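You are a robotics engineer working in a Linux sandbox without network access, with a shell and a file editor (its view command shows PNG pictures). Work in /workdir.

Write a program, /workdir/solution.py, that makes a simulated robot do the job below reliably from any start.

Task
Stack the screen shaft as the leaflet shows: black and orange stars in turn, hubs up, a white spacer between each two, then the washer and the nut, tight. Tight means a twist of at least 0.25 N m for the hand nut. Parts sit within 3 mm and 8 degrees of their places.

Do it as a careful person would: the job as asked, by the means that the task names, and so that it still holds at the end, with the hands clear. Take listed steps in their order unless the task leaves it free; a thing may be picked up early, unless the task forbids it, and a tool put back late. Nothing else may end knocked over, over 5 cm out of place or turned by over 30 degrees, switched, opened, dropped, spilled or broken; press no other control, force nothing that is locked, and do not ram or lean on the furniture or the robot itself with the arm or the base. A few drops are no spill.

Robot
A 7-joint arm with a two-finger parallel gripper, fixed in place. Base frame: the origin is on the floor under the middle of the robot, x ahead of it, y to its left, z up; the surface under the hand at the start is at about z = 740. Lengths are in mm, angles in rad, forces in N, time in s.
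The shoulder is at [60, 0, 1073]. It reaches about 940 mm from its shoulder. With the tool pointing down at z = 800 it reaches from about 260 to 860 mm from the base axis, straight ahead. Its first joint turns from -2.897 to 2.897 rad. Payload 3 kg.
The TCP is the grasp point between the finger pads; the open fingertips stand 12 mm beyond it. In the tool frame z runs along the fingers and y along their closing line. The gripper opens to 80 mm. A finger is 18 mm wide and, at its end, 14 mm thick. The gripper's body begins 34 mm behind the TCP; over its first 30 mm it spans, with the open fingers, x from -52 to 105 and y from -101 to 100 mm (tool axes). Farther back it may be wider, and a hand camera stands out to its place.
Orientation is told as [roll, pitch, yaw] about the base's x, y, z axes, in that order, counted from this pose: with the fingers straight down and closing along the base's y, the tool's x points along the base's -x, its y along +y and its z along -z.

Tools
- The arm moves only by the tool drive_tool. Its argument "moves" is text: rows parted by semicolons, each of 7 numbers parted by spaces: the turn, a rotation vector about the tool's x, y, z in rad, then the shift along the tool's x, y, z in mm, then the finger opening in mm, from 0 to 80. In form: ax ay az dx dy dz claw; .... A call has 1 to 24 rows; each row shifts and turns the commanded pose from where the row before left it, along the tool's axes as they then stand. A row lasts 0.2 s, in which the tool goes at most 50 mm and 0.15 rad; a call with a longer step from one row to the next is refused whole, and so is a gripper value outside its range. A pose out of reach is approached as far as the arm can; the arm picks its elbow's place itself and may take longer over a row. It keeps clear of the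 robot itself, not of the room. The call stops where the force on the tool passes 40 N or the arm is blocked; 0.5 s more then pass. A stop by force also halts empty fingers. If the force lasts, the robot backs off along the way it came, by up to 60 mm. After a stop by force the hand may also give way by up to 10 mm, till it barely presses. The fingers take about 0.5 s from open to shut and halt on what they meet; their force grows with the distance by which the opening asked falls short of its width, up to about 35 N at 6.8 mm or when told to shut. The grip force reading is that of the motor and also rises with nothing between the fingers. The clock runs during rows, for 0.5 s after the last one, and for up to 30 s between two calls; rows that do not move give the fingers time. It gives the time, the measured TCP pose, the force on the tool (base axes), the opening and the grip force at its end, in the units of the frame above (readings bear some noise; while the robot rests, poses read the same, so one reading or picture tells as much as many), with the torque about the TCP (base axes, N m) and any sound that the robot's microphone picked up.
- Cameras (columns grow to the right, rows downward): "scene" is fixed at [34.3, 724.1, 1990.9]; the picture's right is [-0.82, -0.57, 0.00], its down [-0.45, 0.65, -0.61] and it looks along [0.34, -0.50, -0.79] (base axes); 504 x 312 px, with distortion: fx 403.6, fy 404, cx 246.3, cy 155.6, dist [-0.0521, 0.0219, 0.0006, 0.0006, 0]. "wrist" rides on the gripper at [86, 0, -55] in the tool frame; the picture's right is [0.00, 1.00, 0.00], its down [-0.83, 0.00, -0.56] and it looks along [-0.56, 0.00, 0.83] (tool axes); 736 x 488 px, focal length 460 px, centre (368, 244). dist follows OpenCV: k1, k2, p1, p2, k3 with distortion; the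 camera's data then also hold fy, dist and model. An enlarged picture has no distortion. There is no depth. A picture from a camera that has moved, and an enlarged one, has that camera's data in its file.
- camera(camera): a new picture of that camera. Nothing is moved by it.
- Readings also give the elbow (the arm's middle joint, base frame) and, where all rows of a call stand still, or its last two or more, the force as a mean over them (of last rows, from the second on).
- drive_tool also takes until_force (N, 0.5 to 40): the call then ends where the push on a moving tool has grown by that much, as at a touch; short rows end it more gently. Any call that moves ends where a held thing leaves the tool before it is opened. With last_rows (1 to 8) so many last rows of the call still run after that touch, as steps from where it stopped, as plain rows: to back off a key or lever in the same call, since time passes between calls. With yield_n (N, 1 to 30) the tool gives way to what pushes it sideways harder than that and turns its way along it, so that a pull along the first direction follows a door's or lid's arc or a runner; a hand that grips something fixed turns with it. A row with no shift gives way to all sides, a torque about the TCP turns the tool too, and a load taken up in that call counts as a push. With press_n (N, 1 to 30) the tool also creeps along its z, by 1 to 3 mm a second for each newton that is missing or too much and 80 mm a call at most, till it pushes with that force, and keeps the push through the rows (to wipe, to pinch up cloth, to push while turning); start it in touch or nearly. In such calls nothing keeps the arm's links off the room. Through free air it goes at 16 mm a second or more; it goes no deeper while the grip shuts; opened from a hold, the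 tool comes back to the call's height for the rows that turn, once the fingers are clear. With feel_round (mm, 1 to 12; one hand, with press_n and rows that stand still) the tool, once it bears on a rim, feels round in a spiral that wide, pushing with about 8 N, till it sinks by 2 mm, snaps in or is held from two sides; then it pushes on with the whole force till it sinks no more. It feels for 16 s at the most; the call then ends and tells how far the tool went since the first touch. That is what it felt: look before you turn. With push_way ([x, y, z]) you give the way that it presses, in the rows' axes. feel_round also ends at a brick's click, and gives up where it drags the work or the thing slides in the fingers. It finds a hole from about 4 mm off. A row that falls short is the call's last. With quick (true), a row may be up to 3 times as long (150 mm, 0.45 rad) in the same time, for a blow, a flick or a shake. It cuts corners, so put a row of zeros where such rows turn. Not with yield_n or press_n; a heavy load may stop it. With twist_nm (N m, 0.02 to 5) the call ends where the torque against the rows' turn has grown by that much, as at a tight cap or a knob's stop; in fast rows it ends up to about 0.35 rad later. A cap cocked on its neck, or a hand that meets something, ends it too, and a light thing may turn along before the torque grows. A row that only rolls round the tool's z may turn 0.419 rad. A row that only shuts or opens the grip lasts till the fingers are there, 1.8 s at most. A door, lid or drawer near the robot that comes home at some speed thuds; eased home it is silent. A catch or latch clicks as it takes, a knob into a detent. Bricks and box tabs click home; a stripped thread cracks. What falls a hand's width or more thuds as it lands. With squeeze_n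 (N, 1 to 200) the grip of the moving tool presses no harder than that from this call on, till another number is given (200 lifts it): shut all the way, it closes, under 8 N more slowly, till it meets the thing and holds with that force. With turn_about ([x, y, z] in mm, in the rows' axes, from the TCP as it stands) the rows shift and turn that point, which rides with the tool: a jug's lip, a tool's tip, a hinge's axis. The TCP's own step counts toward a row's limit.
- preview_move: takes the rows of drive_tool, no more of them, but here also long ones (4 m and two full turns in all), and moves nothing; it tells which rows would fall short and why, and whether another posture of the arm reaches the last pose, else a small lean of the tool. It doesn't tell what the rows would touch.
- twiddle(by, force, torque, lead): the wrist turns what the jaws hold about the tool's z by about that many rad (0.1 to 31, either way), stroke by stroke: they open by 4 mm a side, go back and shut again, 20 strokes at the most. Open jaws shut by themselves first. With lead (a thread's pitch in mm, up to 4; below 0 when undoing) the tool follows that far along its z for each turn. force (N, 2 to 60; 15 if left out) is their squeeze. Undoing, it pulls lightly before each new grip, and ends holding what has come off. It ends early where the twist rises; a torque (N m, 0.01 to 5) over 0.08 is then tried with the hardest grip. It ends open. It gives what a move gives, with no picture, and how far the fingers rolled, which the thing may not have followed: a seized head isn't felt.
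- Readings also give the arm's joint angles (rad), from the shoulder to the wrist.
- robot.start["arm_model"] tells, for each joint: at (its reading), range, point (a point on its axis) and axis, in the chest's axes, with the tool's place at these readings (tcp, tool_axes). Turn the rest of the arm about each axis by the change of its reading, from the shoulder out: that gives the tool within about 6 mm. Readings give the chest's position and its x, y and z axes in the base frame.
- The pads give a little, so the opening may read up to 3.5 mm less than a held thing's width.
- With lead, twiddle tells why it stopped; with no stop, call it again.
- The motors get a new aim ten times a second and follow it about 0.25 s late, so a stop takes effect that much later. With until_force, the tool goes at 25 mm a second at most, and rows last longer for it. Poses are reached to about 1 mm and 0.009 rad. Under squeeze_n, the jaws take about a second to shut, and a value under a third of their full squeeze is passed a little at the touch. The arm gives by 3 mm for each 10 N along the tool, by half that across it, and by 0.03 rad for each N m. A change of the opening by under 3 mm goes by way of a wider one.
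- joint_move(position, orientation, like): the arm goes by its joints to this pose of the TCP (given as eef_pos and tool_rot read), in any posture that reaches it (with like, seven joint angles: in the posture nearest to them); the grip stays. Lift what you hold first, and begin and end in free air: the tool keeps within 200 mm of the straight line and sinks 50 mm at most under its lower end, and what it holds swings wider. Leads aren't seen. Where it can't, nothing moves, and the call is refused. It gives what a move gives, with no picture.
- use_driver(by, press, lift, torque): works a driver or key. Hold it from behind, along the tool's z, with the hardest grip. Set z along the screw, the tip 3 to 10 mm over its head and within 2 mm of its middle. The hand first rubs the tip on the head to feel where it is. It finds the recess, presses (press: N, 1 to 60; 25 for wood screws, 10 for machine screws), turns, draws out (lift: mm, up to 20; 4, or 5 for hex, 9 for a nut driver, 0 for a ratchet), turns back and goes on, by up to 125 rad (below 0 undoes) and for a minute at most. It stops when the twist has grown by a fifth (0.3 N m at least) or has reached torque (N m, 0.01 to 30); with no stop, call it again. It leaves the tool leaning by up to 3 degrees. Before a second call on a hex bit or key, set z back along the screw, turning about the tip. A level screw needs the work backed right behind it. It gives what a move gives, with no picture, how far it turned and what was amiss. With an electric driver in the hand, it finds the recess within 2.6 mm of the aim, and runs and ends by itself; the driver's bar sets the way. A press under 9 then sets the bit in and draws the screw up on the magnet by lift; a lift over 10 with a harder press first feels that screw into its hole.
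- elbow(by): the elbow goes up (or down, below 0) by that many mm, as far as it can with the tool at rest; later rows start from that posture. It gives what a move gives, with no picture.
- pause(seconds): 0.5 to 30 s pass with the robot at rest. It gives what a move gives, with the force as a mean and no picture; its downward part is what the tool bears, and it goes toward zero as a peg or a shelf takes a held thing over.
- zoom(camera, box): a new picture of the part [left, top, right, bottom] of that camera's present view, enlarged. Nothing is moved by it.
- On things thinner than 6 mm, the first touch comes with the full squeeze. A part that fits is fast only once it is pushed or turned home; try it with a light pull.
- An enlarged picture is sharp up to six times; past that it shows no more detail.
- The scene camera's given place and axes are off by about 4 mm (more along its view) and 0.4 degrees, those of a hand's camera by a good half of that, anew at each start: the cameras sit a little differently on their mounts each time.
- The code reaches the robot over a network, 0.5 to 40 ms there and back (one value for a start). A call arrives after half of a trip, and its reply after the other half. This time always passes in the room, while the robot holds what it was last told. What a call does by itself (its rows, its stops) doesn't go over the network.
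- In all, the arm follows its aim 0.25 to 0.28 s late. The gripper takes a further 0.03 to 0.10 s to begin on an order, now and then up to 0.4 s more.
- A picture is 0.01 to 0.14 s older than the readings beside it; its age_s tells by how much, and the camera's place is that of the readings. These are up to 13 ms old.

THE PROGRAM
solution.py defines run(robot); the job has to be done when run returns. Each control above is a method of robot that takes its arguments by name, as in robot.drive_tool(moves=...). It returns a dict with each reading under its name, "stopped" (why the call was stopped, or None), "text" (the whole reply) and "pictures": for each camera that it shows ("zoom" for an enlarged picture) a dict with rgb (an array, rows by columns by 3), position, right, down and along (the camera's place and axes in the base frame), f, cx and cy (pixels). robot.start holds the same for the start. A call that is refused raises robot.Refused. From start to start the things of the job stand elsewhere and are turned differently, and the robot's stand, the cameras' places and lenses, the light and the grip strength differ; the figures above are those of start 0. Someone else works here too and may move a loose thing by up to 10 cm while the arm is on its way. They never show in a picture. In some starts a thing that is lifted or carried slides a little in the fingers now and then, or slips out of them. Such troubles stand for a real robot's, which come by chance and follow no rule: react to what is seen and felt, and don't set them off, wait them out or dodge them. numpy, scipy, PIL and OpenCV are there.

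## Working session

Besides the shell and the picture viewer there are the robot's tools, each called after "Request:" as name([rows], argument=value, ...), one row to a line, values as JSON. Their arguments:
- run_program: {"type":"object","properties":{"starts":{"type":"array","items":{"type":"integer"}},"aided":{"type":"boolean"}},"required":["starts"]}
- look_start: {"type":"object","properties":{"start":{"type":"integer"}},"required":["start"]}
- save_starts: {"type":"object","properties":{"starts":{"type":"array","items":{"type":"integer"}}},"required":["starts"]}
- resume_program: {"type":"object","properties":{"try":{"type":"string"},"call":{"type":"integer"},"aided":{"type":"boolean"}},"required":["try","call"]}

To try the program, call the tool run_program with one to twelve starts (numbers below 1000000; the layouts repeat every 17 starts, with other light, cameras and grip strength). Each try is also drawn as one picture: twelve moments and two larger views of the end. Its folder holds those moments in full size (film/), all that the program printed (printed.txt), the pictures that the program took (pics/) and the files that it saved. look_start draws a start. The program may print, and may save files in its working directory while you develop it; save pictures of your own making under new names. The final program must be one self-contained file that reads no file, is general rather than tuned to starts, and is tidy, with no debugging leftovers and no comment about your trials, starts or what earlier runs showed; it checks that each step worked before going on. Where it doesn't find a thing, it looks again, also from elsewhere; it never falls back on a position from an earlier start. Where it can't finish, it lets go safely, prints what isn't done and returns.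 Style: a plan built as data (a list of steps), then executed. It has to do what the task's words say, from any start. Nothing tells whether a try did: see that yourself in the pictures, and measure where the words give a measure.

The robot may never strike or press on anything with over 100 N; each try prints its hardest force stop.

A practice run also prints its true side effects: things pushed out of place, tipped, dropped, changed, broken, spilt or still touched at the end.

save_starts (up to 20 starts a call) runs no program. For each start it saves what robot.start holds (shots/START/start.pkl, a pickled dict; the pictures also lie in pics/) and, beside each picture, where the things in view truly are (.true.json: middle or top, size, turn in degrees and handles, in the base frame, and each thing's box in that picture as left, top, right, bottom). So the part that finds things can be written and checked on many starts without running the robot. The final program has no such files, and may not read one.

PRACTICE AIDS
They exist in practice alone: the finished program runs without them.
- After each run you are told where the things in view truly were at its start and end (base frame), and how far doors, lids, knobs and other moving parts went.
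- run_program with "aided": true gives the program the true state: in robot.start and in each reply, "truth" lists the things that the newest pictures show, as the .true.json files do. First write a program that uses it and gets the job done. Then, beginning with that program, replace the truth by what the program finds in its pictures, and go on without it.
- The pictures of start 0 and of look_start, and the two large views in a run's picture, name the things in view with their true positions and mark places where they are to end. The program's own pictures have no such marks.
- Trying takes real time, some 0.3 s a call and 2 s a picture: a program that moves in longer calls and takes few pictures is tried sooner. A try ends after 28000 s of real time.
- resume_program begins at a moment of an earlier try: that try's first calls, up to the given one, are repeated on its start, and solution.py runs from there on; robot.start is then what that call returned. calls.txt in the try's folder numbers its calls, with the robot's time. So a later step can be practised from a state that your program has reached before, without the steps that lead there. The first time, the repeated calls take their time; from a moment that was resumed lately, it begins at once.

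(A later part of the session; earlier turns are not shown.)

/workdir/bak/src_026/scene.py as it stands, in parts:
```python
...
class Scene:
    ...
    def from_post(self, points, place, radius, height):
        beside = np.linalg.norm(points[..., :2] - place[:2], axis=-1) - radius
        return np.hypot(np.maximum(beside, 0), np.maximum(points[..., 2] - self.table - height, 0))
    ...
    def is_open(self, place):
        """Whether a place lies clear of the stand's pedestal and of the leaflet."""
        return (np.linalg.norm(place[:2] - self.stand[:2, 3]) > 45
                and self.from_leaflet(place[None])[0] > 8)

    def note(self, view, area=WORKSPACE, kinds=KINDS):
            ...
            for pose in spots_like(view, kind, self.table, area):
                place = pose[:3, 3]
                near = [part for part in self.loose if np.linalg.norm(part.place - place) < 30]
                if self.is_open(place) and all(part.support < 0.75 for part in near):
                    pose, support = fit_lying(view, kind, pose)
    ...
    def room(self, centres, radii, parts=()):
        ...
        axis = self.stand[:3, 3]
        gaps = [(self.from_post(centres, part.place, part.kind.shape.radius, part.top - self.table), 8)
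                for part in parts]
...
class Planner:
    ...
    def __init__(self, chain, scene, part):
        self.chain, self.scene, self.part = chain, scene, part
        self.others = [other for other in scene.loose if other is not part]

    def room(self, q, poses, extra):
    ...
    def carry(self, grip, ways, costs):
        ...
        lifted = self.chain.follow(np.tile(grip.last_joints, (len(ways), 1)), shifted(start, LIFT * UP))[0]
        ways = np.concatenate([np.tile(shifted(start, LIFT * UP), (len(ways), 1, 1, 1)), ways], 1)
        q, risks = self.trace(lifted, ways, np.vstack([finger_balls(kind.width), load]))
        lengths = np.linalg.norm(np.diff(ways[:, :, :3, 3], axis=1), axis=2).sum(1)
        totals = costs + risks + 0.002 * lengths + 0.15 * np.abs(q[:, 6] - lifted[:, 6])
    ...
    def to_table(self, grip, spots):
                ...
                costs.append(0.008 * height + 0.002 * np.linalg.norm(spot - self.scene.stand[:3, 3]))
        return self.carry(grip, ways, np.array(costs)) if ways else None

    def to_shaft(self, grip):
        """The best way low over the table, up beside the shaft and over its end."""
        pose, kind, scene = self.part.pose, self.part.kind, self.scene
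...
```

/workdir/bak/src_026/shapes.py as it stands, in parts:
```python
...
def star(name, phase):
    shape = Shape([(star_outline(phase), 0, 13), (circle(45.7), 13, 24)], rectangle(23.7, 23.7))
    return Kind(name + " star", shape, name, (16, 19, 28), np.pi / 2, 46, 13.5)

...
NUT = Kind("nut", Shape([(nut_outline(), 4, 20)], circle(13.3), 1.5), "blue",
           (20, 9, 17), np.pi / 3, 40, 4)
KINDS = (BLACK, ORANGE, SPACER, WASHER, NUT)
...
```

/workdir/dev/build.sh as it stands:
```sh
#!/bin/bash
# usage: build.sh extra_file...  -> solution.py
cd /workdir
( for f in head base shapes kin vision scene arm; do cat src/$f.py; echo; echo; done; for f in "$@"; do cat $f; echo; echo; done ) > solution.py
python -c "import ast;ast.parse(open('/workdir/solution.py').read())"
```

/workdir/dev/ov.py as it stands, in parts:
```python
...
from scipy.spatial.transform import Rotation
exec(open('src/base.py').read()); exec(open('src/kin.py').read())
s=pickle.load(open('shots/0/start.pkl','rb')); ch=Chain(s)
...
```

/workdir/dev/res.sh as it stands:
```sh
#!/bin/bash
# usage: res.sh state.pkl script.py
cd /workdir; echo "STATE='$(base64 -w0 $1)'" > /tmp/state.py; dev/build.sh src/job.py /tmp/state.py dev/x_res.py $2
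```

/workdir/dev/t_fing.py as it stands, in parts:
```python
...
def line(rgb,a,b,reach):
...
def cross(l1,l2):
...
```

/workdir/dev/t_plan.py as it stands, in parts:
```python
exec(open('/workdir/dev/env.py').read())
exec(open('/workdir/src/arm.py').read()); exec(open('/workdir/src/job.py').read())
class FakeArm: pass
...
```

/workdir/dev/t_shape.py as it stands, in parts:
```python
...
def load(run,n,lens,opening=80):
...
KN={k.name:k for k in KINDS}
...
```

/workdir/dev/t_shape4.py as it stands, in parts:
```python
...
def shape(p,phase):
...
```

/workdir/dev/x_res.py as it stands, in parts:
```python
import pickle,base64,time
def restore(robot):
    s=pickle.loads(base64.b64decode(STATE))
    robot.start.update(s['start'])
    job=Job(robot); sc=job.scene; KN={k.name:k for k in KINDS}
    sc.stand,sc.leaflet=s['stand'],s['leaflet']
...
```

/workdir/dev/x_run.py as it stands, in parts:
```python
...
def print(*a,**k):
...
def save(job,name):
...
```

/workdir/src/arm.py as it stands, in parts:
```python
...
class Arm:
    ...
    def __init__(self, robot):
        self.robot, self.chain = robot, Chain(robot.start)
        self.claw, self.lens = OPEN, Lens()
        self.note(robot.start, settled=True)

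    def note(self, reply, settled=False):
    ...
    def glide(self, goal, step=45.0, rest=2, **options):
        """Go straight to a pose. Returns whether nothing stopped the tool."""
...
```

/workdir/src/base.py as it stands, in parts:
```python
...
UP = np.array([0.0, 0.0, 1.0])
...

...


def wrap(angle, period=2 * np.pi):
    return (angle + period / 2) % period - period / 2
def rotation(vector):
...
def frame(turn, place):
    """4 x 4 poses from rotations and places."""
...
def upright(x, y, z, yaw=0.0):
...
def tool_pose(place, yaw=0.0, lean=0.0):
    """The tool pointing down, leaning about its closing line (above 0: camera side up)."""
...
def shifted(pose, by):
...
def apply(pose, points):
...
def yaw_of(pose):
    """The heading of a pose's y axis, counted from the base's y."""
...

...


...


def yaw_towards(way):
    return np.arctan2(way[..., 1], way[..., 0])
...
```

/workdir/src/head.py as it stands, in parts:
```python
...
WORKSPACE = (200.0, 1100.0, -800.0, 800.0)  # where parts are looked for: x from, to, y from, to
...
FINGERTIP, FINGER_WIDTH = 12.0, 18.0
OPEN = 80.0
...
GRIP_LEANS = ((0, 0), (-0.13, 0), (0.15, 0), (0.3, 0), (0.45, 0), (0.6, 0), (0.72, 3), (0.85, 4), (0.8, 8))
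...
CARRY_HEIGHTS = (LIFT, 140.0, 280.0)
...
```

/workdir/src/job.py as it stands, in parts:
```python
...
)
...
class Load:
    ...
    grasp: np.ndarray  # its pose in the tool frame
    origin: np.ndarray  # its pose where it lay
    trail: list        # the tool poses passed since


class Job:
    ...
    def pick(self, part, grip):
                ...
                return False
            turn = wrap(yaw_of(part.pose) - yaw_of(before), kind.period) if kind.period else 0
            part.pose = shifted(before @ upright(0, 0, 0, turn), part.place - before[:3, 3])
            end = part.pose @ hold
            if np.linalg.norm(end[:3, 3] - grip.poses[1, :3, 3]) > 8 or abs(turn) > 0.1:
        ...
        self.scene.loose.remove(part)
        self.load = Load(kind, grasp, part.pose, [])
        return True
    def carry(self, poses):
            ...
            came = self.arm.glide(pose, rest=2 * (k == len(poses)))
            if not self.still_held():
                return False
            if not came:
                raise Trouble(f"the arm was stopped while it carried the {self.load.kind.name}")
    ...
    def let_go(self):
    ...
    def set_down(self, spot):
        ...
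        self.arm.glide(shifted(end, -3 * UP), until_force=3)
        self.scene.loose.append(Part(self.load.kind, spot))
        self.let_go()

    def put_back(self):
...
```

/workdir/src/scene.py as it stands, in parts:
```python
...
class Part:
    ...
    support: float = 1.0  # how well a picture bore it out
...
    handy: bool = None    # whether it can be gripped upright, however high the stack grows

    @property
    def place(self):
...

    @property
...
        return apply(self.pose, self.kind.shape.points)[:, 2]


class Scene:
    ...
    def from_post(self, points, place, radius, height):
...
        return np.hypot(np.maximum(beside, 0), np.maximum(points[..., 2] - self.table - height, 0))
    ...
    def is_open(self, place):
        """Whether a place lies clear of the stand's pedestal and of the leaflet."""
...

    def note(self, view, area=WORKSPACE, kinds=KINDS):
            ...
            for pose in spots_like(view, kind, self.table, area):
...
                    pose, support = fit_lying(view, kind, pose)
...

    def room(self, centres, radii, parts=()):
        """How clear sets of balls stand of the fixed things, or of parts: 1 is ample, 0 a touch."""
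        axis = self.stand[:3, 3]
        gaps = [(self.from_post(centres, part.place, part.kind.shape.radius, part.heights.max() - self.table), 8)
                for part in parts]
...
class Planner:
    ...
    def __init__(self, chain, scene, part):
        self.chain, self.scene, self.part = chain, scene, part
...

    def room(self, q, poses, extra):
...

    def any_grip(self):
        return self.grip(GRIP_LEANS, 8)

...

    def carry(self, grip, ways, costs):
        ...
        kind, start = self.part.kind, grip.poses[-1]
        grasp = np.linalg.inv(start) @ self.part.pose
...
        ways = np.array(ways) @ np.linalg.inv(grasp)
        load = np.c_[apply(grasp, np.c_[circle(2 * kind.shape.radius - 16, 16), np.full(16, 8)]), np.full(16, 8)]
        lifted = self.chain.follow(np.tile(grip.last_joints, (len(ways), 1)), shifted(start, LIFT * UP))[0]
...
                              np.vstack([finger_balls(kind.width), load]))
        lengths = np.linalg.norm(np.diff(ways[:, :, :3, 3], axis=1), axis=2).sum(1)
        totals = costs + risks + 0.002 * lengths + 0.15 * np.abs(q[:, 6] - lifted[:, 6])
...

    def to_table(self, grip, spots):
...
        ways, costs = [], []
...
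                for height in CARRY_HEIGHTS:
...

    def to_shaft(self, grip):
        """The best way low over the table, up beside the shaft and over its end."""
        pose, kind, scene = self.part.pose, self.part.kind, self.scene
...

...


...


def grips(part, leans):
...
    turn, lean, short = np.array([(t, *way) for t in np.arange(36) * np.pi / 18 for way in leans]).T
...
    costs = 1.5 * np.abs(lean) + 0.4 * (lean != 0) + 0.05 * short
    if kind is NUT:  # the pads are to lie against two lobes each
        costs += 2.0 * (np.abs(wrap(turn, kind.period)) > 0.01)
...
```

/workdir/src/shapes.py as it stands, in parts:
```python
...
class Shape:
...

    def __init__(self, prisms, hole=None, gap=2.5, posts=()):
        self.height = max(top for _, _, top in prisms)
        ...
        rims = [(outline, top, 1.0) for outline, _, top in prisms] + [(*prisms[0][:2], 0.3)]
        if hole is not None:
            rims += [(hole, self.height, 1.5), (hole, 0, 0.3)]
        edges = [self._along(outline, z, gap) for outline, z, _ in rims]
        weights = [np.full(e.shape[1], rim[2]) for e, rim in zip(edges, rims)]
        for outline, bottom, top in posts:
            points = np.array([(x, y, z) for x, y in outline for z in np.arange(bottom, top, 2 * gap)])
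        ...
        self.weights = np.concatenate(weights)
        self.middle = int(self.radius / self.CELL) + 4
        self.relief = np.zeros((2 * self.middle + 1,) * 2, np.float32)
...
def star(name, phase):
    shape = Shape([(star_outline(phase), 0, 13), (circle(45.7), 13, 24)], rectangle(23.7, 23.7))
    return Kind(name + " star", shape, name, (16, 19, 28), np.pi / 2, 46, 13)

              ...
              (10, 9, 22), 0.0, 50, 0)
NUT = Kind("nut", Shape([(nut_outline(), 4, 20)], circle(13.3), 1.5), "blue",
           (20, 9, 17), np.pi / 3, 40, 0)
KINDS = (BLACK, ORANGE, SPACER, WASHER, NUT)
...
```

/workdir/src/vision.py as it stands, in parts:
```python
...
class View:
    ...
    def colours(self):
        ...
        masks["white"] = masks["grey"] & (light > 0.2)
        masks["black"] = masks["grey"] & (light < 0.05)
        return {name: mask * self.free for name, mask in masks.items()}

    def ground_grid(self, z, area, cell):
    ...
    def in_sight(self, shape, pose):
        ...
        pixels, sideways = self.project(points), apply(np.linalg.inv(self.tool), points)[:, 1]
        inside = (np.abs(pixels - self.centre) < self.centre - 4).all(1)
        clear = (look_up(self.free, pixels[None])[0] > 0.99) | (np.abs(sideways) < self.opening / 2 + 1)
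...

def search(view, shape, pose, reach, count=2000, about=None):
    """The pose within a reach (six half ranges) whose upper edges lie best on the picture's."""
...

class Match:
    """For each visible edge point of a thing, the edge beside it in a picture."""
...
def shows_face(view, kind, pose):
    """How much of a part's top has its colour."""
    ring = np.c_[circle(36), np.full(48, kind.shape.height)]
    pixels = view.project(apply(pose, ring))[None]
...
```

```bash
cd /workdir; ls runs | tail -2; diff -rq src bak/src_026
python - <<'E'
s=open('src/base.py').read()
s=s.replace('''def yaw_towards(way):''','''def lean_of(pose):
    """How far a tool leans about its level closing line."""
    return np.arcsin(pose[..., 2, 0])


def tilt_of(pose):
    """The angle between a pose's z axis and the upright."""
    return np.arccos(np.clip(pose[..., 2, 2], -1, 1))


def yaw_towards(way):''')
open('src/base.py','w').write(s)

s=open('src/shapes.py').read()
s=s.replace("np.pi / 2, 46, 13.5)","np.pi / 2, 46, 13)").replace("np.pi / 3, 40, 4)","np.pi / 3, 40, 0)")
open('src/shapes.py','w').write(s)

s=open('src/head.py').read()
s+='''LEAN_RANGE = (-0.5, 0.8)
TIP_GAP = 2.5
'''
open('src/head.py','w').write(s)

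s=open('src/scene.py').read()
s=s.replace('''    handy: bool = None    # whether it can be gripped upright, however high the stack grows

    @property
    def place(self):
        return self.pose[:3, 3]

    @property
    def top(self):
        return apply(self.pose, self.kind.shape.points)[:, 2].max()
''','''    flat: bool = True     # whether it lies flat on the table, the right way up
    handy: bool = None    # whether it can be gripped upright, however high the stack grows

    @property
    def place(self):
        """Its middle."""
        return self.pose[:3, 3] + self.pose[:3, 2] * self.kind.shape.height / 2

    @property
    def heights(self):
        return apply(self.pose, self.kind.shape.points)[:, 2]
''')
s=s.replace("part.top - self.table","part.heights.max() - self.table")
s=s.replace('''                place = pose[:3, 3]
                near = [part for part in self.loose if np.linalg.norm(part.place - place) < 30]
                if self.is_open(place) and all(part.support < 0.75 for part in near):''','''                near = [part for part in self.loose if apart(part.place, pose[:3, 3]) < 30]
                if self.is_open(pose[:3, 3]) and all(part.support < 0.75 for part in near):''')
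s=s.replace('''        return (np.linalg.norm(place[:2] - self.stand[:2, 3]) > 45
                and self.from_leaflet(place[None])[0] > 8)''','''        return apart(place, self.stand[:3, 3]) > 45 and self.from_leaflet(place[None])[0] > 8''')
s=s.replace("beside = np.linalg.norm(points[..., :2] - place[:2], axis=-1) - radius","beside = apart(points, place) - radius")
s=s.replace('''        self.others = [other for other in scene.loose if other is not part]
''','''        self.others = [other for other in scene.loose if other is not part and (
            part.flat or apart(other.place, part.place) > other.kind.shape.radius + 15)]
''')
s=s.replace('''    def any_grip(self):
        return self.grip(GRIP_LEANS, 8)
''','''    def any_grip(self):
        return self.grip(GRIP_LEANS, 8)

    def length_over_parts(self, ways):
        """For chains of a load's poses, how long a stretch of each passes over other parts."""
        starts, steps = ways[:, :-1, None, :3, 3], np.diff(ways[:, :, None, :3, 3], axis=1)
        points = starts + steps * np.linspace(0, 1, 30)[:, None]
        over = np.zeros(points.shape[:-1], bool)
        for other in self.others:
            over |= apart(points, other.place) < other.kind.shape.radius + self.part.kind.shape.radius
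        return (over * apart(steps, 0 * steps)).mean(2).sum(1)
''')
s=s.replace('''        grasp = np.linalg.inv(start) @ self.part.pose
        ways = np.array(ways) @ np.linalg.inv(grasp)
''','''        grasp = np.linalg.inv(start) @ self.part.pose
        costs = np.array(costs) + 0.008 * self.length_over_parts(np.array(ways))
        ways = np.array(ways) @ np.linalg.inv(grasp)
''')
s=s.replace('''        ways = np.concatenate([np.tile(shifted(start, LIFT * UP), (len(ways), 1, 1, 1)), ways], 1)
        q, risks = self.trace(lifted, ways, np.vstack([finger_balls(kind.width), load]))
''','''        q, risks = self.trace(lifted, np.insert(ways, 0, shifted(start, LIFT * UP), 1),
                              np.vstack([finger_balls(kind.width), load]))
''')
a=s.index('    def to_table'); b=s.index('    def to_shaft')
s=s[:a]+'''    def to_table(self, grip, spots):
        """The best way, as low as may be, to one of some spots, where the part is to lie flat."""
        part, start, shoulder = self.part, grip.poses[-1], self.chain.shoulder
        grasp = np.linalg.inv(start) @ part.pose
        leans = [lean_of(start)] if part.flat else np.linspace(*LEAN_RANGE, 6)
        ways, costs = [], []
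        for spot in spots[::len(leans) // 2 or 1]:
            turn = yaw_towards(spot - shoulder) - yaw_towards(part.place - shoulder)
            for lean in leans:
                turned = Part(part.kind, tool_pose((0, 0, 0), yaw_of(start) + turn, lean) @ grasp)
                lowest = min(turned.heights.min(), 0.5 - tip_depth(lean))
                end = shifted(turned.pose, spot - (*turned.place[:2], lowest))
                for height in CARRY_HEIGHTS:
                    ways.append([shifted(part.pose, height * UP)] + [shifted(end, h * UP) for h in (height, LIFT, 0)])
                    costs.append(0.008 * height + 0.002 * apart(spot, self.scene.stand[:3, 3]) + askew(tilt_of(end)))
        return self.carry(grip, ways, costs) if ways else None

'''+s[b:]
s=s.replace("        return self.carry(grip, ways, np.array(costs))\n\n\ndef grips","        return self.carry(grip, ways, costs)\n\n\ndef grips")
a=s.index('def grips(')
s=s[:a]+'''def tip_depth(lean):
    """How far the fingertips reach under the TCP."""
    return FINGERTIP * np.cos(lean) + FINGER_WIDTH / 2 * np.abs(np.sin(lean))


def askew(tilt):
    """The cost of letting a part go at a tilt: from 1 rad it may not fall flat, from 1.9 it falls on its top."""
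    return np.interp(tilt, (0, 0.8, 1.1, 1.8, 2.0), (0, 1, 8, 9, 18))


def grips(part, leans):
    """Tool poses that hold a part across its width, and a cost for each."""
    kind, axis = part.kind, part.pose[:3, 2]
    turn, lean, short = np.array([(t, *way) for t in np.arange(36) * np.pi / 18 for way in leans]).T
    yaw = turn + (yaw_of(part.pose) if abs(axis[2]) > 0.98 else yaw_towards(axis))
    height = np.maximum(part.place[2], part.heights.min() + kind.shoulder + TIP_GAP + tip_depth(lean))
    places = np.c_[part.place[:2] + short[:, None] * polar(1, yaw), height]
    costs = 1.5 * np.abs(lean) + 0.4 * (lean != 0) + 0.05 * short
    if kind is NUT:  # the pads are to lie against two lobes each
        costs += 2.0 * (np.abs(wrap(turn, kind.period)) > 0.01)
    if not part.flat:  # the grip has to leave the hand room to turn the part level
        tilt = np.arctan2(polar(1, yaw) @ axis[:2], axis[2])
        costs += askew(np.abs(wrap((tilt - lean)[:, None] + np.linspace(*LEAN_RANGE, 6))).min(1))
    square = np.abs(polar(1, yaw + np.pi / 2) @ axis[:2]) < 0.2
    return tool_pose(places, yaw, lean)[square], costs[square]
'''
open('src/scene.py','w').write(s)
s=open('src/base.py').read()
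s=s.replace('''def wrap(''','''def apart(a, b):
    """The distance between points as seen from above."""
    return np.linalg.norm(a[..., :2] - b[..., :2], axis=-1)


def wrap(''')
open('src/base.py','w').write(s)
E
grep -n "\.place\|shoulder +\|\.shoulder)" src/job.py | cut -c1-170; sed -n 1,200p dev/t_shape.py | head -40
```

```text
026_start9
027_start15
57:        pose = tool_pose((0, 0, 0), yaw_towards(point - self.arm.chain.shoulder) + turn, lean)
111:        (support<0.7 or abs(pose[:2,3]-part.place[:2]).max()>3) and print('   look',part.kind.name,(pose[:2,3]-part.place[:2]).round(1),round(support,2),self.arm.repl
116:        x, y = part.place[:2]
139:            part.pose = shifted(before @ upright(0, 0, 0, turn), part.place - before[:3, 3])
143:        arm.glide(shifted(end, (kind.shape.height + 2 - kind.shoulder) * UP), rest=0)
215:        clear = [np.linalg.norm(spots - other.place, axis=1) - other.kind.shape.radius - part.kind.shape.radius - 45
222:        return spots[np.argsort(np.linalg.norm(spots - part.place, axis=1))[:80:2]]
240:                      and any(np.linalg.norm(other.place - part.place) < 200 for part in parts)]
245:                print('  bring out',part.kind.name,part.place[:2].round(),grip.dbg.split(' q ')[0],way and way.poses[-1,:2,3].round())  #DBG
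269:                VERBOSE and print('  fetch',part.kind.name,part.place[:2].round(),grip.dbg,'\n     ',way.dbg)  #DBG
357:                place = scene.on_shaft(height + NUT.shoulder + 2 + FINGERTIP)[:3, 3]
exec(open('/workdir/dev/env.py').read())
from PIL import Image
def load(run,n,lens,opening=80):
    j=json.load(open(f'/workdir/runs/{run}/pics/{n:03d}_wrist.json'))
    j['rgb']=np.array(Image.open(f'/workdir/runs/{run}/pics/{n:03d}_wrist.png').convert('RGB'))
    return View(j,lens,opening)
def lens_of(run,k=0):
    s=pickle.load(open(f'/workdir/runs/{run}/state{k:02d}.pkl','rb')); l=Lens(); l.mounts,l.mount,l.error=s['mounts'],s['mount'],s['error']; return l,s
KN={k.name:k for k in KINDS}
if __name__=='__main__':
    lens,s=lens_of('011_start0',1)
    print(json.load(open('/workdir/runs/011_start0/pics/063_wrist.json')))
    for n,p,sup in s['loose']: print(n,p[:3,3],np.degrees(yaw_of(p)),sup)
    ims=[]
    for n,kind,xy in ((63,BLACK,None),(110,ORANGE,(534,319))):
        v=load('011_start0',n,lens,63)
        c=[(np.linalg.norm(p[:2,3]-v.tool[:2,3]),p) for nm,p,_ in s['loose'] if nm==kind.name]
        p=min(c,key=lambda t:t[0])[1]
        p,sup=refine([v],kind.shape,p,level(3,.1)); print(sup,p[:3,3])
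        ims.append(draw(v,[(kind.shape,p)],2,1.5))
    cv2.imwrite('/workdir/dev/v1.png',ims[0]);cv2.imwrite('/workdir/dev/v2.png',ims[1])
```

```bash
cd /workdir; python - <<'E'
s=open('src/job.py').read()
s=s.replace('''            turn = wrap(yaw_of(part.pose) - yaw_of(before), kind.period) if kind.period else 0
            part.pose = shifted(before @ upright(0, 0, 0, turn), part.place - before[:3, 3])
''','''            turn = wrap(yaw_of(part.pose) - yaw_of(before), kind.period) if kind.period and part.flat else 0
            part.pose = frame(before[:3, :3] @ rotation(turn * UP), part.pose[:3, 3])
''')
s=s.replace('''        arm.glide(shifted(end, (kind.shape.height + 2 - kind.shoulder) * UP), rest=0)
        arm.glide(end, until_force=5)
        if arm.pose[2, 3] > end[2, 3] + 3:
            print('   pick stopped high',(arm.pose[:3,3]-end[:3,3]).round(1))  #DBG
            return False
''','''        arm.glide(shifted(end, (np.ptp(part.heights) + 2 - kind.shoulder) * UP), rest=0)
        touched = not arm.glide(end, until_force=5)
        if arm.pose[2, 3] > end[2, 3] + (3 if part.flat else 9):
            print('   pick stopped high',(arm.pose[:3,3]-end[:3,3]).round(1))  #DBG
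            return False
        if touched or arm.pose[2, 3] < end[2, 3] - 1:  # the tips must not scrape as they shut
            arm.glide(shifted(arm.aim, 1.5 * UP))
''')
s=s.replace("height + NUT.shoulder + 2 + FINGERTIP","height + 6 + FINGERTIP")
s=s.replace('''        if not self.still_held():
            return False
        seen, support''','''        if not self.still_held() or not self.load.flat:
            return self.load is not None
        seen, support''')
s=s.replace("    origin: np.ndarray  # its pose where it lay\n","    origin: np.ndarray  # its pose where it lay\n    flat: bool\n").replace("Load(kind, grasp, part.pose, [])","Load(kind, grasp, part.pose, part.flat, [])")
s=s.replace('''        self.scene.loose.append(Part(self.load.kind, spot))
        self.let_go()
''','''        if self.load.flat:
            self.scene.loose.append(Part(self.load.kind, spot))
        self.let_go()
''')
open('src/job.py','w').write(s)
s=open('src/vision.py').read()
s=s.replace("inside = (np.abs(pixels - self.centre) < self.centre - 4).all(1)","inside = ((pixels > 4) & (pixels < np.array(self.rgb.shape[1::-1]) - 5)).all(1)")
open('src/vision.py','w').write(s)
s=open('src/arm.py').read()
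s+='''
    def look_closer(self, pixel):
        """An enlarged picture of what the hand camera shows round a pixel."""
        half = np.array([92, 61])
        pixel = np.clip(pixel, half, self.picture_size - half)
        box = np.r_[pixel - half, pixel + half].astype(int).tolist()
        return View(self.robot.zoom(camera="wrist", box=box)["pictures"]["zoom"], self.lens, self.opening)
'''
s=s.replace('''        self.claw, self.lens = OPEN, Lens()
''','''        self.claw, self.lens = OPEN, Lens()
        self.picture_size = np.array(robot.start["pictures"]["wrist"]["rgb"].shape[1::-1])
''')
open('src/arm.py','w').write(s)
s=open('dev/x_res.py').read()
s=s.replace("    robot.start.update(s['start'])\n","    robot.start.update(s['start']); robot.start['pictures']={'wrist':{'rgb':np.zeros((488,736,3))}}\n")
s=s.replace("import pickle,base64,time\n","import pickle,base64,time\nnp.set_printoptions(suppress=True)\n")
open('dev/x_res.py','w').write(s)
E
python - <<'E'
import pickle
for r in ('026_start8','026_start12'):
    s=pickle.load(open(f'/workdir/runs/{r}/state01.pkl','rb')); print(s['time'],[(n[:2],*p[:2,3].round().astype(int).tolist()) for n,p,_ in s['loose']])
    print([l for l in open(f'/workdir/runs/{r}/calls.txt') if abs(float(l.split()[1])-s['time'])<0.2])
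E
```

```text
88.0 [('bl', 519, 130), ('bl', 754, 160), ('bl', 540, -426), ('or', 538, -219), ('or', 575, 328), ('sp', 686, -199), ('sp', 756, -475), ('sp', 662, -285), ('sp', 757, -272), ('wa', 425, 376), ('nu', 492, 445)]
['45 88.0 s drive_tool\n']
94.6 [('bl', 553, -305), ('bl', 418, 180), ('bl', 701, 315), ('or', 452, -94), ('sp', 590, -43), ('sp', 739, -300), ('sp', 700, -23), ('sp', 749, -171), ('or', 507, 471), ('wa', 360, 429), ('nu', 358, 307)]
['45 94.6 s drive_tool\n']
```

```bash
cd /workdir; cat > dev/x_tip.py <<'E'
VERBOSE=False
def tip(job,part,rng=(-0.55,0.8),pose=None):
    """dev: pretend that a part is upside down, so that 'righting' it stands it on its side"""
    global LEAN_RANGE,askew
    keep=LEAN_RANGE,askew; LEAN_RANGE=rng; askew=lambda t:20*t
    if pose is None:
        v=job.look_at(part.place,0,0,400); pose,s=fit_lying(v,part.kind,part.pose)
    part.pose=pose@upright(0,0,part.kind.shape.height)@frame(rotation([np.pi,0,0]),[0,0,0]); part.flat=False
    job.still_there=lambda p:True
    pl=job.planner(part); grip=pl.grip(((0.8,4),),8) if abs(pose[2,2])>0.9 else pl.any_grip(); way=pl.to_table(grip,job.free_spots(part))
    spot=way.poses[-1]@np.linalg.inv(grip.poses[-1])@part.pose
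    print('tip',part.kind.name,grip.dbg,way.dbg,'tilt',tilt_of(spot))
    job.shift(part,grip,way); del job.still_there; LEAN_RANGE,askew=keep
    p=Part(part.kind,spot,flat=False); job.scene.loose.append(p); return p
def shots(job,p,name):
    out=[]
    for turn,lean in ((0,0.15),(1.6,0.0),(-1.6,0.0),(0,-0.3)):
        v=job.look_at(p,turn,lean,400)
        if v is not None: out.append((v,job.arm.look_closer(v.project(p[None])[0])))
    pickle.dump([[dict(rgb=v.rgb.astype(np.uint8),position=v.given[:3,3],right=v.given[:3,0],down=v.given[:3,1],along=v.given[:3,2],f=v.f,cx=v.centre[0]+.5,cy=v.centre[1]+.5) for v in vs] for vs in out],open(name+'.pkl','wb'))
E
cat > /tmp/e.py <<'E'
def run(robot):
    job=restore(robot); arm=job.arm; sc=job.scene
    job.overview=job.lookouts(LOOKOUTS[0])
    for kind,rng in ((NUT,(-0.55,0.8)),(SPACER,(-0.6,0.8)),(WASHER,(-0.7,0.8))):
        part=[p for p in sc.loose if p.kind is kind][0]
        try:
            p=tip(job,part,rng); print(p.place.round()); shots(job,p.place,'shots_'+kind.name)
        except Exception as e: print('fail',kind.name,repr(e))
    save(job,'tipped'); job.lookouts(LOOKOUTS[0])
E
cat dev/x_tip.py /tmp/e.py > /tmp/e2.py; dev/res.sh runs/026_start8/state01.pkl /tmp/e2.py
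```

```text
(no output)
```

Request:
resume_program(try="026_start8", call=45)

```text
start 8: the program ran to its end; ended at 192 s after 69 calls; force stops 0; side effects: none; picture: runs/028_start8/film.png
truly, at the start (base frame, mm): screen star middle [519.0, 130.0, 752.0], turned -105.0 degrees; star spacer middle [686.0, -198.0, 748.0], turned -100.0 degrees; screen star middle [539.0, -218.0, 752.0], turned -86.0 degrees; star spacer middle [758.0, -272.0, 748.0], turned -119.0 degrees; screen star middle [540.0, -425.0, 752.0], turned -137.0 degrees; star spacer middle [663.0, -284.0, 748.0], turned -61.0 degrees; screen star middle [575.0, 328.0, 752.0], turned -105.0 degrees; star spacer middle [756.0, -474.0, 748.0], turned -84.0 degrees; screen star middle [755.0, 160.0, 752.0], turned -178.0 degrees; end washer middle [767.0, 15.0, 745.0], turned -110.0 degrees; hand nut middle [803.0, 314.0, 750.0], turned -69.0 degrees
truly, at the end (base frame, mm): screen star middle [519.0, 130.0, 752.0], turned -105.0 degrees; star spacer middle [686.0, -198.0, 748.0], turned -100.0 degrees; screen star middle [539.0, -218.0, 752.0], turned -86.0 degrees; star spacer middle [758.0, -272.0, 748.0], turned -119.0 degrees; screen star middle [540.0, -425.0, 752.0], turned -137.0 degrees; star spacer middle [663.0, -284.0, 748.0], turned -61.0 degrees; screen star middle [575.0, 328.0, 752.0], turned -105.0 degrees; star spacer middle [756.0, -474.0, 748.0], turned -84.0 degrees; screen star middle [755.0, 160.0, 752.0], turned -178.0 degrees; end washer middle [422.0, 396.0, 745.0], turned -70.0 degrees; hand nut middle [301.0, 337.0, 760.0], turned 54.0 degrees
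tip nut room 5.28 slack 0.94 swing 0 cost 37.63 yaw 2.35 lean 0.80 q [ 1.19  0.86 -0.24  1.72 -0.75  0.95 -0.77] carry room 1.73 slack 0.50 cost 38.62 [[490.0, 446.0, 807.0], [311.0, 347.0, 820.0], [311.0, 347.0, 820.0], [311.0, 347.0, 770.0]] tilt 1.7915926535897932
   pick nut dz -0.3 False 39.1 [-0.7, 0.6, 0.6] 114.3
[306. 351. 764.]
fail spacer AttributeError("'NoneType' object has no attribute 'poses'")
tip washer room 6.17 slack 0.99 swing 0 cost 34.65 yaw 1.65 lean 0.80 q [ 1.04  0.81 -0.08  1.74 -0.43  1.28 -0.41] carry room 1.94 slack 0.58 cost 40.48 [[423.0, 380.0, 807.0], [426.0, 366.0, 823.0], [426.0, 366.0, 823.0], [426.0, 366.0, 773.0]] tilt 1.9415926535897934
   pick washer dz 1.7 False 47.9 [0.7, 0.1, 0.3] 159.9
[425. 376. 765.]
```

```bash
cd /workdir; python - <<'E'
import pickle,cv2,numpy as np
d=pickle.load(open('runs/028_start8/shots_nut.pkl','rb'))
m=np.hstack([z['rgb'][100:400,200:560,::-1] for v,z in d]); print(len(d),[(z['cx'],z['cy'],z['f']) for v,z in d])
cv2.imwrite('/tmp/s.png',m)
E
```

```text
4 [(np.float64(364.0), np.float64(308.0), 1838.8), (np.float64(372.0), np.float64(368.0), 1838.8), (np.float64(376.0), np.float64(372.0), 1838.8), (np.float64(368.0), np.float64(568.0), 1838.8)]
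```

View /tmp/s.png

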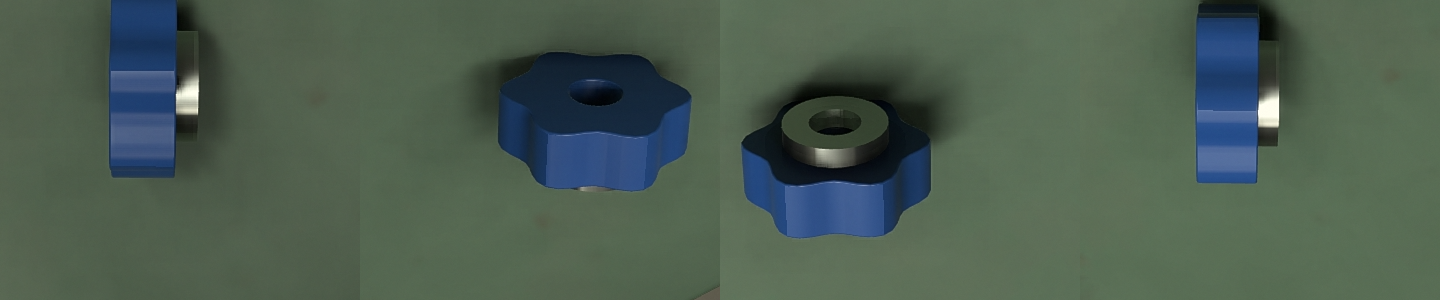

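```bash
cd /workdir; python - <<'E'
s=open('src/shapes.py').read()
s=s.replace('''    def __init__(self, prisms, hole=None, gap=2.5, posts=()):''','''    def __init__(self, prisms, hole=None, gap=2.5, posts=(), foot=None):''')
s=s.replace('''        if hole is not None:
            rims += [(hole, self.height, 1.5), (hole, 0, 0.3)]
''','''        if hole is not None:
            rims += [(hole, self.height, 1.5), (hole, 0, 0.4)]
        if foot is not None:
            rims += [(foot, 0, 0.3)]
''')
s=s.replace('''        self.middle = int(''','''        self.faces = np.outer(np.where(self.weights >= 1, 1, -1), UP)
        self.flanks = np.cross(self.tangents, UP) * np.isin(self.weights, (0.3, 1.0))[:, None]
        self.middle = int(''')
s=s.replace("Shape([(nut_outline(), 4, 20)], circle(13.3), 1.5)","Shape([(nut_outline(), 5.5, 20)], circle(13.3), 1.5, foot=circle(24))")
open('src/shapes.py','w').write(s)
s=open('src/vision.py').read()
a=s.index('def search('); b=s.index('class Match')
s=s[:a]+'''def edge_strength(view, shape, poses, chosen, blur):
    """For each pose and chosen edge point, how clear an edge (0 to 1) the picture has there."""
    pixels, normals = view.outline(shape, poses, chosen)
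    xx, xy, yy = np.moveaxis(look_up(view.contrast(blur * view.scale(poses[0, :3, 3])), pixels), -1, 0)
    nx, ny = np.moveaxis(normals, -1, 0)
    across = np.maximum(0, nx * nx * xx + 2 * nx * ny * xy + ny * ny * yy)
    strength = np.sqrt(np.maximum(0, 3 * across - 2 * (xx + yy)))
    return strength / (strength + 0.3)


def search(view, shape, pose, reach, count=2000, about=None):
    """The pose within a reach (six half ranges) whose upper edges lie best on the picture's."""
    random = np.random.default_rng(0)
    upper = np.flatnonzero(shape.weights >= 1)
    upper = upper[::1 + len(upper) // 150]
    best = np.zeros((1, 6))
    for share, blur, keep in ((1.0, 1.4, 12), (0.2, 0.9, 6), (0.07, 0.5, 1)):
        tries = best[np.arange(count) % len(best)]
        tries[len(best):] += share * reach * random.uniform(-1, 1, (count - len(best), 6))
        score = edge_strength(view, shape, nudged(pose, tries, about), upper, blur) @ shape.weights[upper]
        best = tries[np.argsort(-score)[:keep]]
        count = max(400, count // 3)
    return nudged(pose, best[0], about)


def fit_tumbled(views, kind, middle):
    """The pose of a small part that lies anyhow round a point, and how well the pictures bear it out."""
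    shape, random = kind.shape, np.random.default_rng(0)
    chosen = np.arange(0, len(shape.points), 1 + len(shape.points) // 130)
    to_foot = upright(0, 0, -shape.height / 2)

    def support(poses, blur):
        total, count = 0, 0
        for view in views:
            rays = (np.linalg.inv(poses) @ view.pose)[:, :3, 3]
            seen = np.maximum(rays @ shape.faces[chosen].T, rays @ shape.flanks[chosen].T) > 0
            total += (edge_strength(view, shape, poses, chosen, blur) * seen).sum(1)
            count += seen.sum(1)
        return total / count

    best = frame(Rotation.random(16000, random).as_matrix(), middle)
    for count, shift, turn, blur, keep in ((16000, 5, 0, 2.0, 200), (8000, 3, 0.25, 1.4, 50), (4000, 1.5, 0.12, 0.9, 12),
                                           (2000, 0.7, 0.05, 0.5, 4), (800, 0.3, 0.02, 0.35, 1)):
        tries = nudged(best[np.arange(count) % len(best)], random.uniform(-1, 1, (count, 6)) * np.repeat((shift, turn), 3))
        scores = support(tries @ to_foot, blur)
        best = tries[np.argsort(-scores)[:keep]]
    return best[0] @ to_foot, scores.max()


'''+s[b:]
s=s.replace("ring = np.c_[circle(36), np.full(48, kind.shape.height)]","ring = np.c_[circle(2 * kind.face[1] + 3), np.full(48, kind.shape.height)]")
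s=s.replace('''        masks["black"] = masks["grey"] & (light < 0.05)
''','''        masks["black"] = masks["grey"] & (light < 0.05)
        masks["table"] &= light < 0.45
''')
open('src/vision.py','w').write(s)
s=open('src/scene.py').read()
s=s.replace('''    def room(self, centres''','''    def unexplained(self, view):
        """The mask of what a picture shows that is neither the table nor a known thing."""
        stack = np.c_[circle(2 * self.girth), np.full(48, self.level)]
        solids = [apply(self.stand, np.vstack([STAND.points, stack]))]
        solids += [apply(part.pose, part.kind.shape.points) for part in self.loose]
        if self.leaflet is not None:
            solids.append(apply(self.leaflet, np.array([(x, side * LEAFLET_WIDTH / 2, z) for side in (-1, 1)
                                                        for x, z in (LEAFLET_FOOT, LEAFLET_TOP, (LEAFLET_DEPTH, 0))])))
        mask = view.free - view.colours["table"]
        for points in solids:
            hull = cv2.convexHull(np.clip(view.project(points), -9999, 9999).astype(np.int32))
            cv2.fillConvexPoly(mask, hull, 0.0)
            cv2.polylines(mask, [hull], True, 0.0, 8)
        return mask

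    def strays(self, view, cell=2.5):
        """Places at which a picture shows something small and unknown on the table."""
        points, pixels = view.ground_grid(self.table + 15, WORKSPACE, cell)
        odd, known = look_up(self.unexplained(view), pixels), look_up(view.free, pixels)
        score = ring_share(odd, known, 0, 22, cell) * (ring_share(known - odd, known, 40, 60, cell) > 0.6)
        return peaks(score * (ring_share(odd, known, 28, 40, cell) < 0.3), points, 0.2, 70)

    def middle_of_stray(self, views, place):
        """The point near a place that lies best within something unknown in all pictures."""
        points = place + np.mgrid[-40:41:2, -40:41:2, -11:30:2].reshape(3, 41, -1).transpose(1, 2, 0)
        score = np.prod([look_up(cv2.GaussianBlur(self.unexplained(view), (0, 0), 13 * view.scale(place)),
                                 view.project(points)) for view in views], 0)
        return points[np.unravel_index(score.argmax(), score.shape)]

    def room(self, centres''')
open('src/scene.py','w').write(s)
E
head -12 dev/env.py | cut -c1-200; cat > dev/t_tumble.py <<'E'
exec(open('/workdir/dev/t_shape.py').read().split("if __name__")[0])
import time,glob
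def scene_of(f,drop=()):
    s=pickle.load(open(f,'rb')); l=Lens(); l.mounts,l.mount,l.error=s['mounts'],s['mount'],s['error']
    sc=Scene(); sc.stand,sc.leaflet=s['stand'],s['leaflet']; sc.stack=[KN[n] for n in s['stack']]
    sc.loose=[Part(KN[n],p,u) for n,p,u in s['loose'] if n not in drop]; return sc,l
def mark(v,kind,pose):
    im=v.rgb[:,:,::-1].astype(np.uint8).copy(); sh=kind.shape
    r=(np.linalg.inv(pose)@v.pose)[:3,3]; seen=np.maximum(sh.faces@r,sh.flanks@r)>0
    for x,y in v.project(apply(pose,sh.points[seen])): cv2.circle(im,(int(round(x)),int(round(y))),1,(0,0,255),-1)
    c=v.project(pose[None,:3,3])[0].astype(int); return cv2.getRectSubPix(im,(360,300),tuple(map(float,c)))
if __name__=='__main__':
    sc,l=scene_of('/workdir/runs/028_start8/tipped.pkl',('nut','washer'))
    for f in sorted(glob.glob('/workdir/runs/028_start8/pics/*wrist.png'))[-3:]:
        print([p.round().tolist() for p in sc.strays(load('028_start8',int(f.split('/')[-1][:3]),l))])
    ims=[]
    for name,kind,p in (('nut',NUT,(306,351,755)),('washer',WASHER,(425,376,755))):
        vs=[View(z,l,62) for v,z in pickle.load(open(f'/workdir/runs/028_start8/shots_{name}.pkl','rb'))][:3]
        t=time.time(); m=sc.middle_of_stray(vs,np.array(p,float))
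        for k in (SPACER,WASHER,NUT):
            pose,s=fit_tumbled(vs,k,m); print(name,k.name,m,Part(k,pose).place.round(1),pose[:3,2].round(2),round(s,2),round(time.time()-t,1))
            if k is kind: ims.append(np.hstack([mark(v,k,pose) for v in vs]))
    cv2.imwrite('/tmp/s.png',np.vstack(ims))
E
python dev/t_tumble.py
```

```text
import pickle,time,sys,glob
for f in ['head','base','shapes','kin','vision','scene']: exec(compile(open(f'/workdir/src/{f}.py').read(),f,'exec'))
np.set_printoptions(precision=2,suppress=True,linewidth=200)
def pose_of(r): return frame(Rotation.from_euler('xyz',r['tool_rot']).as_matrix()@DOWN,r['eef_pos'])
def draw(view,items,k=2,gain=1.0):
    im=cv2.resize(np.clip(view.rgb[:,:,::-1]*gain*(0.6+0.4*view.free[...,None]),0,255).astype('u1'),None,fx=k,fy=k,interpolation=cv2.INTER_CUBIC)
    for shape,pose in items:
        s=view.in_sight(shape,pose)
        for (u,v),w in zip(view.project(apply(pose,shape.points[s])),shape.weights[s]):
            cv2.circle(im,(int((u+.5)*k),int((v+.5)*k)),1,(0,0,255) if w>=1 else (255,255,0),-1)
    return im
def kind_of(t):
[[420.0, 392.0, 755.0], [1098.0, 295.0, 755.0], [932.0, 258.0, 755.0], [942.0, 590.0, 755.0], [1098.0, -290.0, 755.0], [1000.0, 278.0, 755.0], [902.0, -252.0, 755.0], [995.0, -262.0, 755.0]]
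[[660.0, -702.0, 755.0], [970.0, -320.0, 755.0], [230.0, -295.0, 755.0], [492.0, -688.0, 755.0], [1032.0, -355.0, 755.0], [590.0, -698.0, 755.0], [845.0, -680.0, 755.0]]
[[420.0, 392.0, 755.0], [302.0, 338.0, 755.0], [965.0, 325.0, 755.0], [1032.0, 350.0, 755.0], [232.0, 295.0, 755.0], [902.0, 290.0, 755.0]]
nut spacer [302. 335. 766.] [303.  335.5 759.7] [-0.82  0.58  0.01] 0.34 6.9
nut washer [302. 335. 766.] [299.3 335.2 756.8] [ 0.82 -0.57 -0.01] 0.27 10.6
nut nut [302. 335. 766.] [300.7 337.  761. ] [ 0.81 -0.59  0.01] 0.57 14.1
washer spacer [421. 396. 750.] [419.9 396.1 749. ] [ 0.25 -0.07 -0.97] 0.22 7.2
washer washer [421. 396. 750.] [421.9 396.  745.9] [0.   0.01 1.  ] 0.72 11.5
washer nut [421. 396. 750.] [416.2 393.9 741.6] [0.49 0.19 0.85] 0.21 15.0
```

View /tmp/s.png

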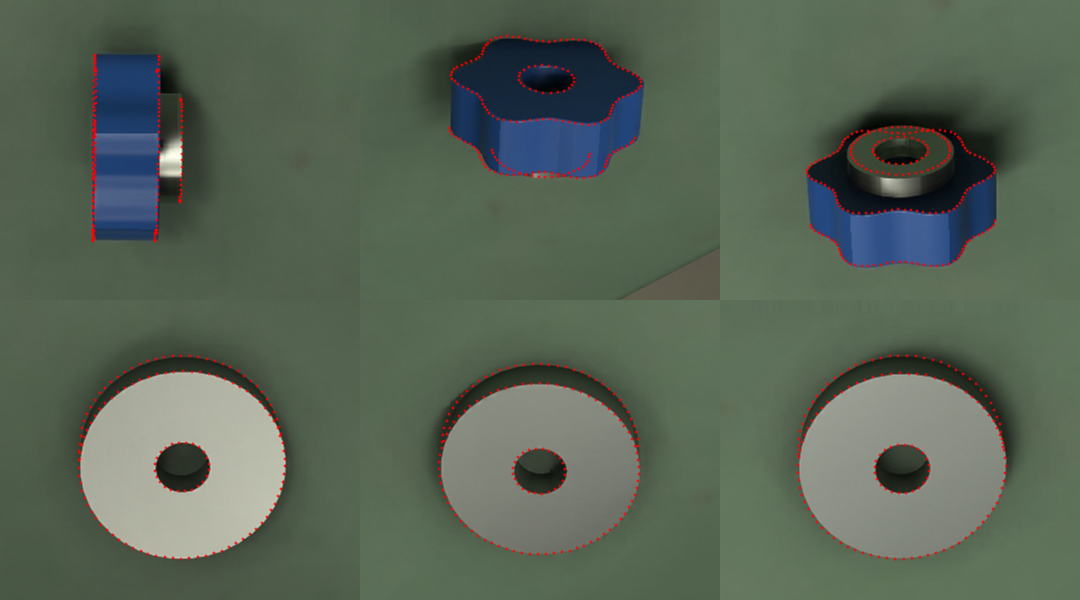

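```bash
cd /workdir; cat > /tmp/v.py <<'E'
exec(open('/workdir/dev/t_tumble.py').read().split("if __name__")[0])
sc,l=scene_of('/workdir/runs/028_start8/tipped.pkl',('nut','washer')); ims=[]
for f in sorted(glob.glob('/workdir/runs/028_start8/pics/*wrist.png'))[-2:]:
    v=load('028_start8',int(f.split('/')[-1][:3]),l); m=sc.unexplained(v)
    ims.append(np.hstack([v.rgb[:,:,::-1],np.dstack([m*255]*3)]))
cv2.imwrite('/tmp/s.png',cv2.resize(np.vstack(ims).astype('u1'),None,fx=.7,fy=.7,interpolation=cv2.INTER_AREA))
E
python /tmp/v.py
```

```text
Traceback (most recent call last):
  File "/tmp/v.py", line 1, in <module>
    exec(open('/workdir/dev/t_tumble.py').read().split("if __name__")[0])
    ~~~~^^^^^^^^^^^^^^^^^^^^^^^^^^^^^^^^^^^^^^^^^^^^^^^^^^^^^^^^^^^^^^^^^
  File "<string>", line 1
    exec(open('/workdir/dev/t_shape.py').read().split("
                                                      ^
SyntaxError: unterminated string literal (detected at line 1)
```

View /tmp/s.png

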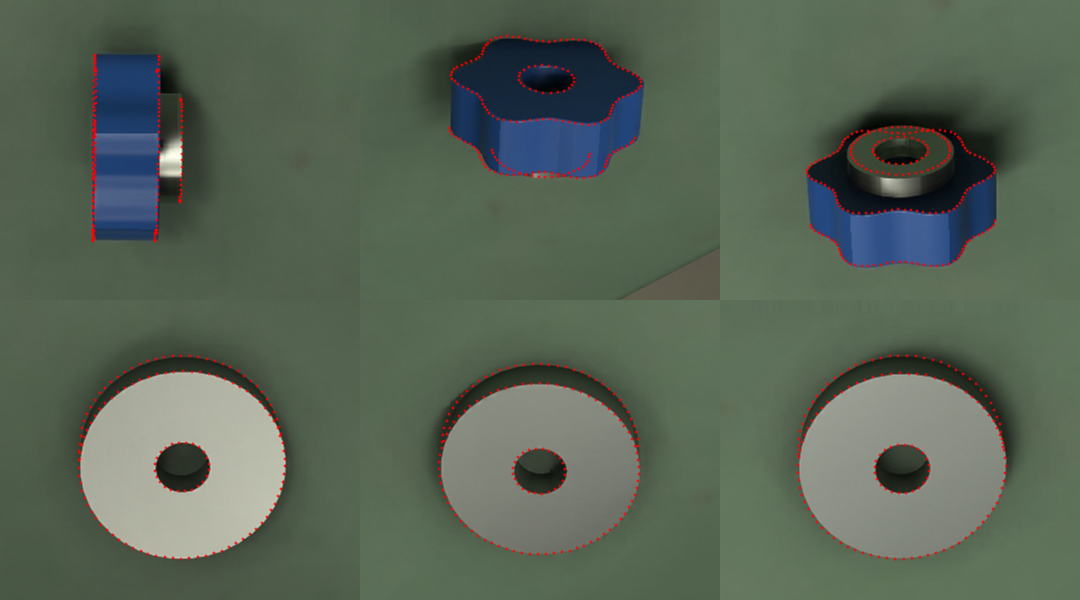

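```bash
cd /workdir; sed -i '1s/.*/exec(open("\/workdir\/dev\/t_tumble.py").read().split("\\nif __name__")[0])/' /tmp/v.py; python /tmp/v.py && echo ok
```

```text
ok
```

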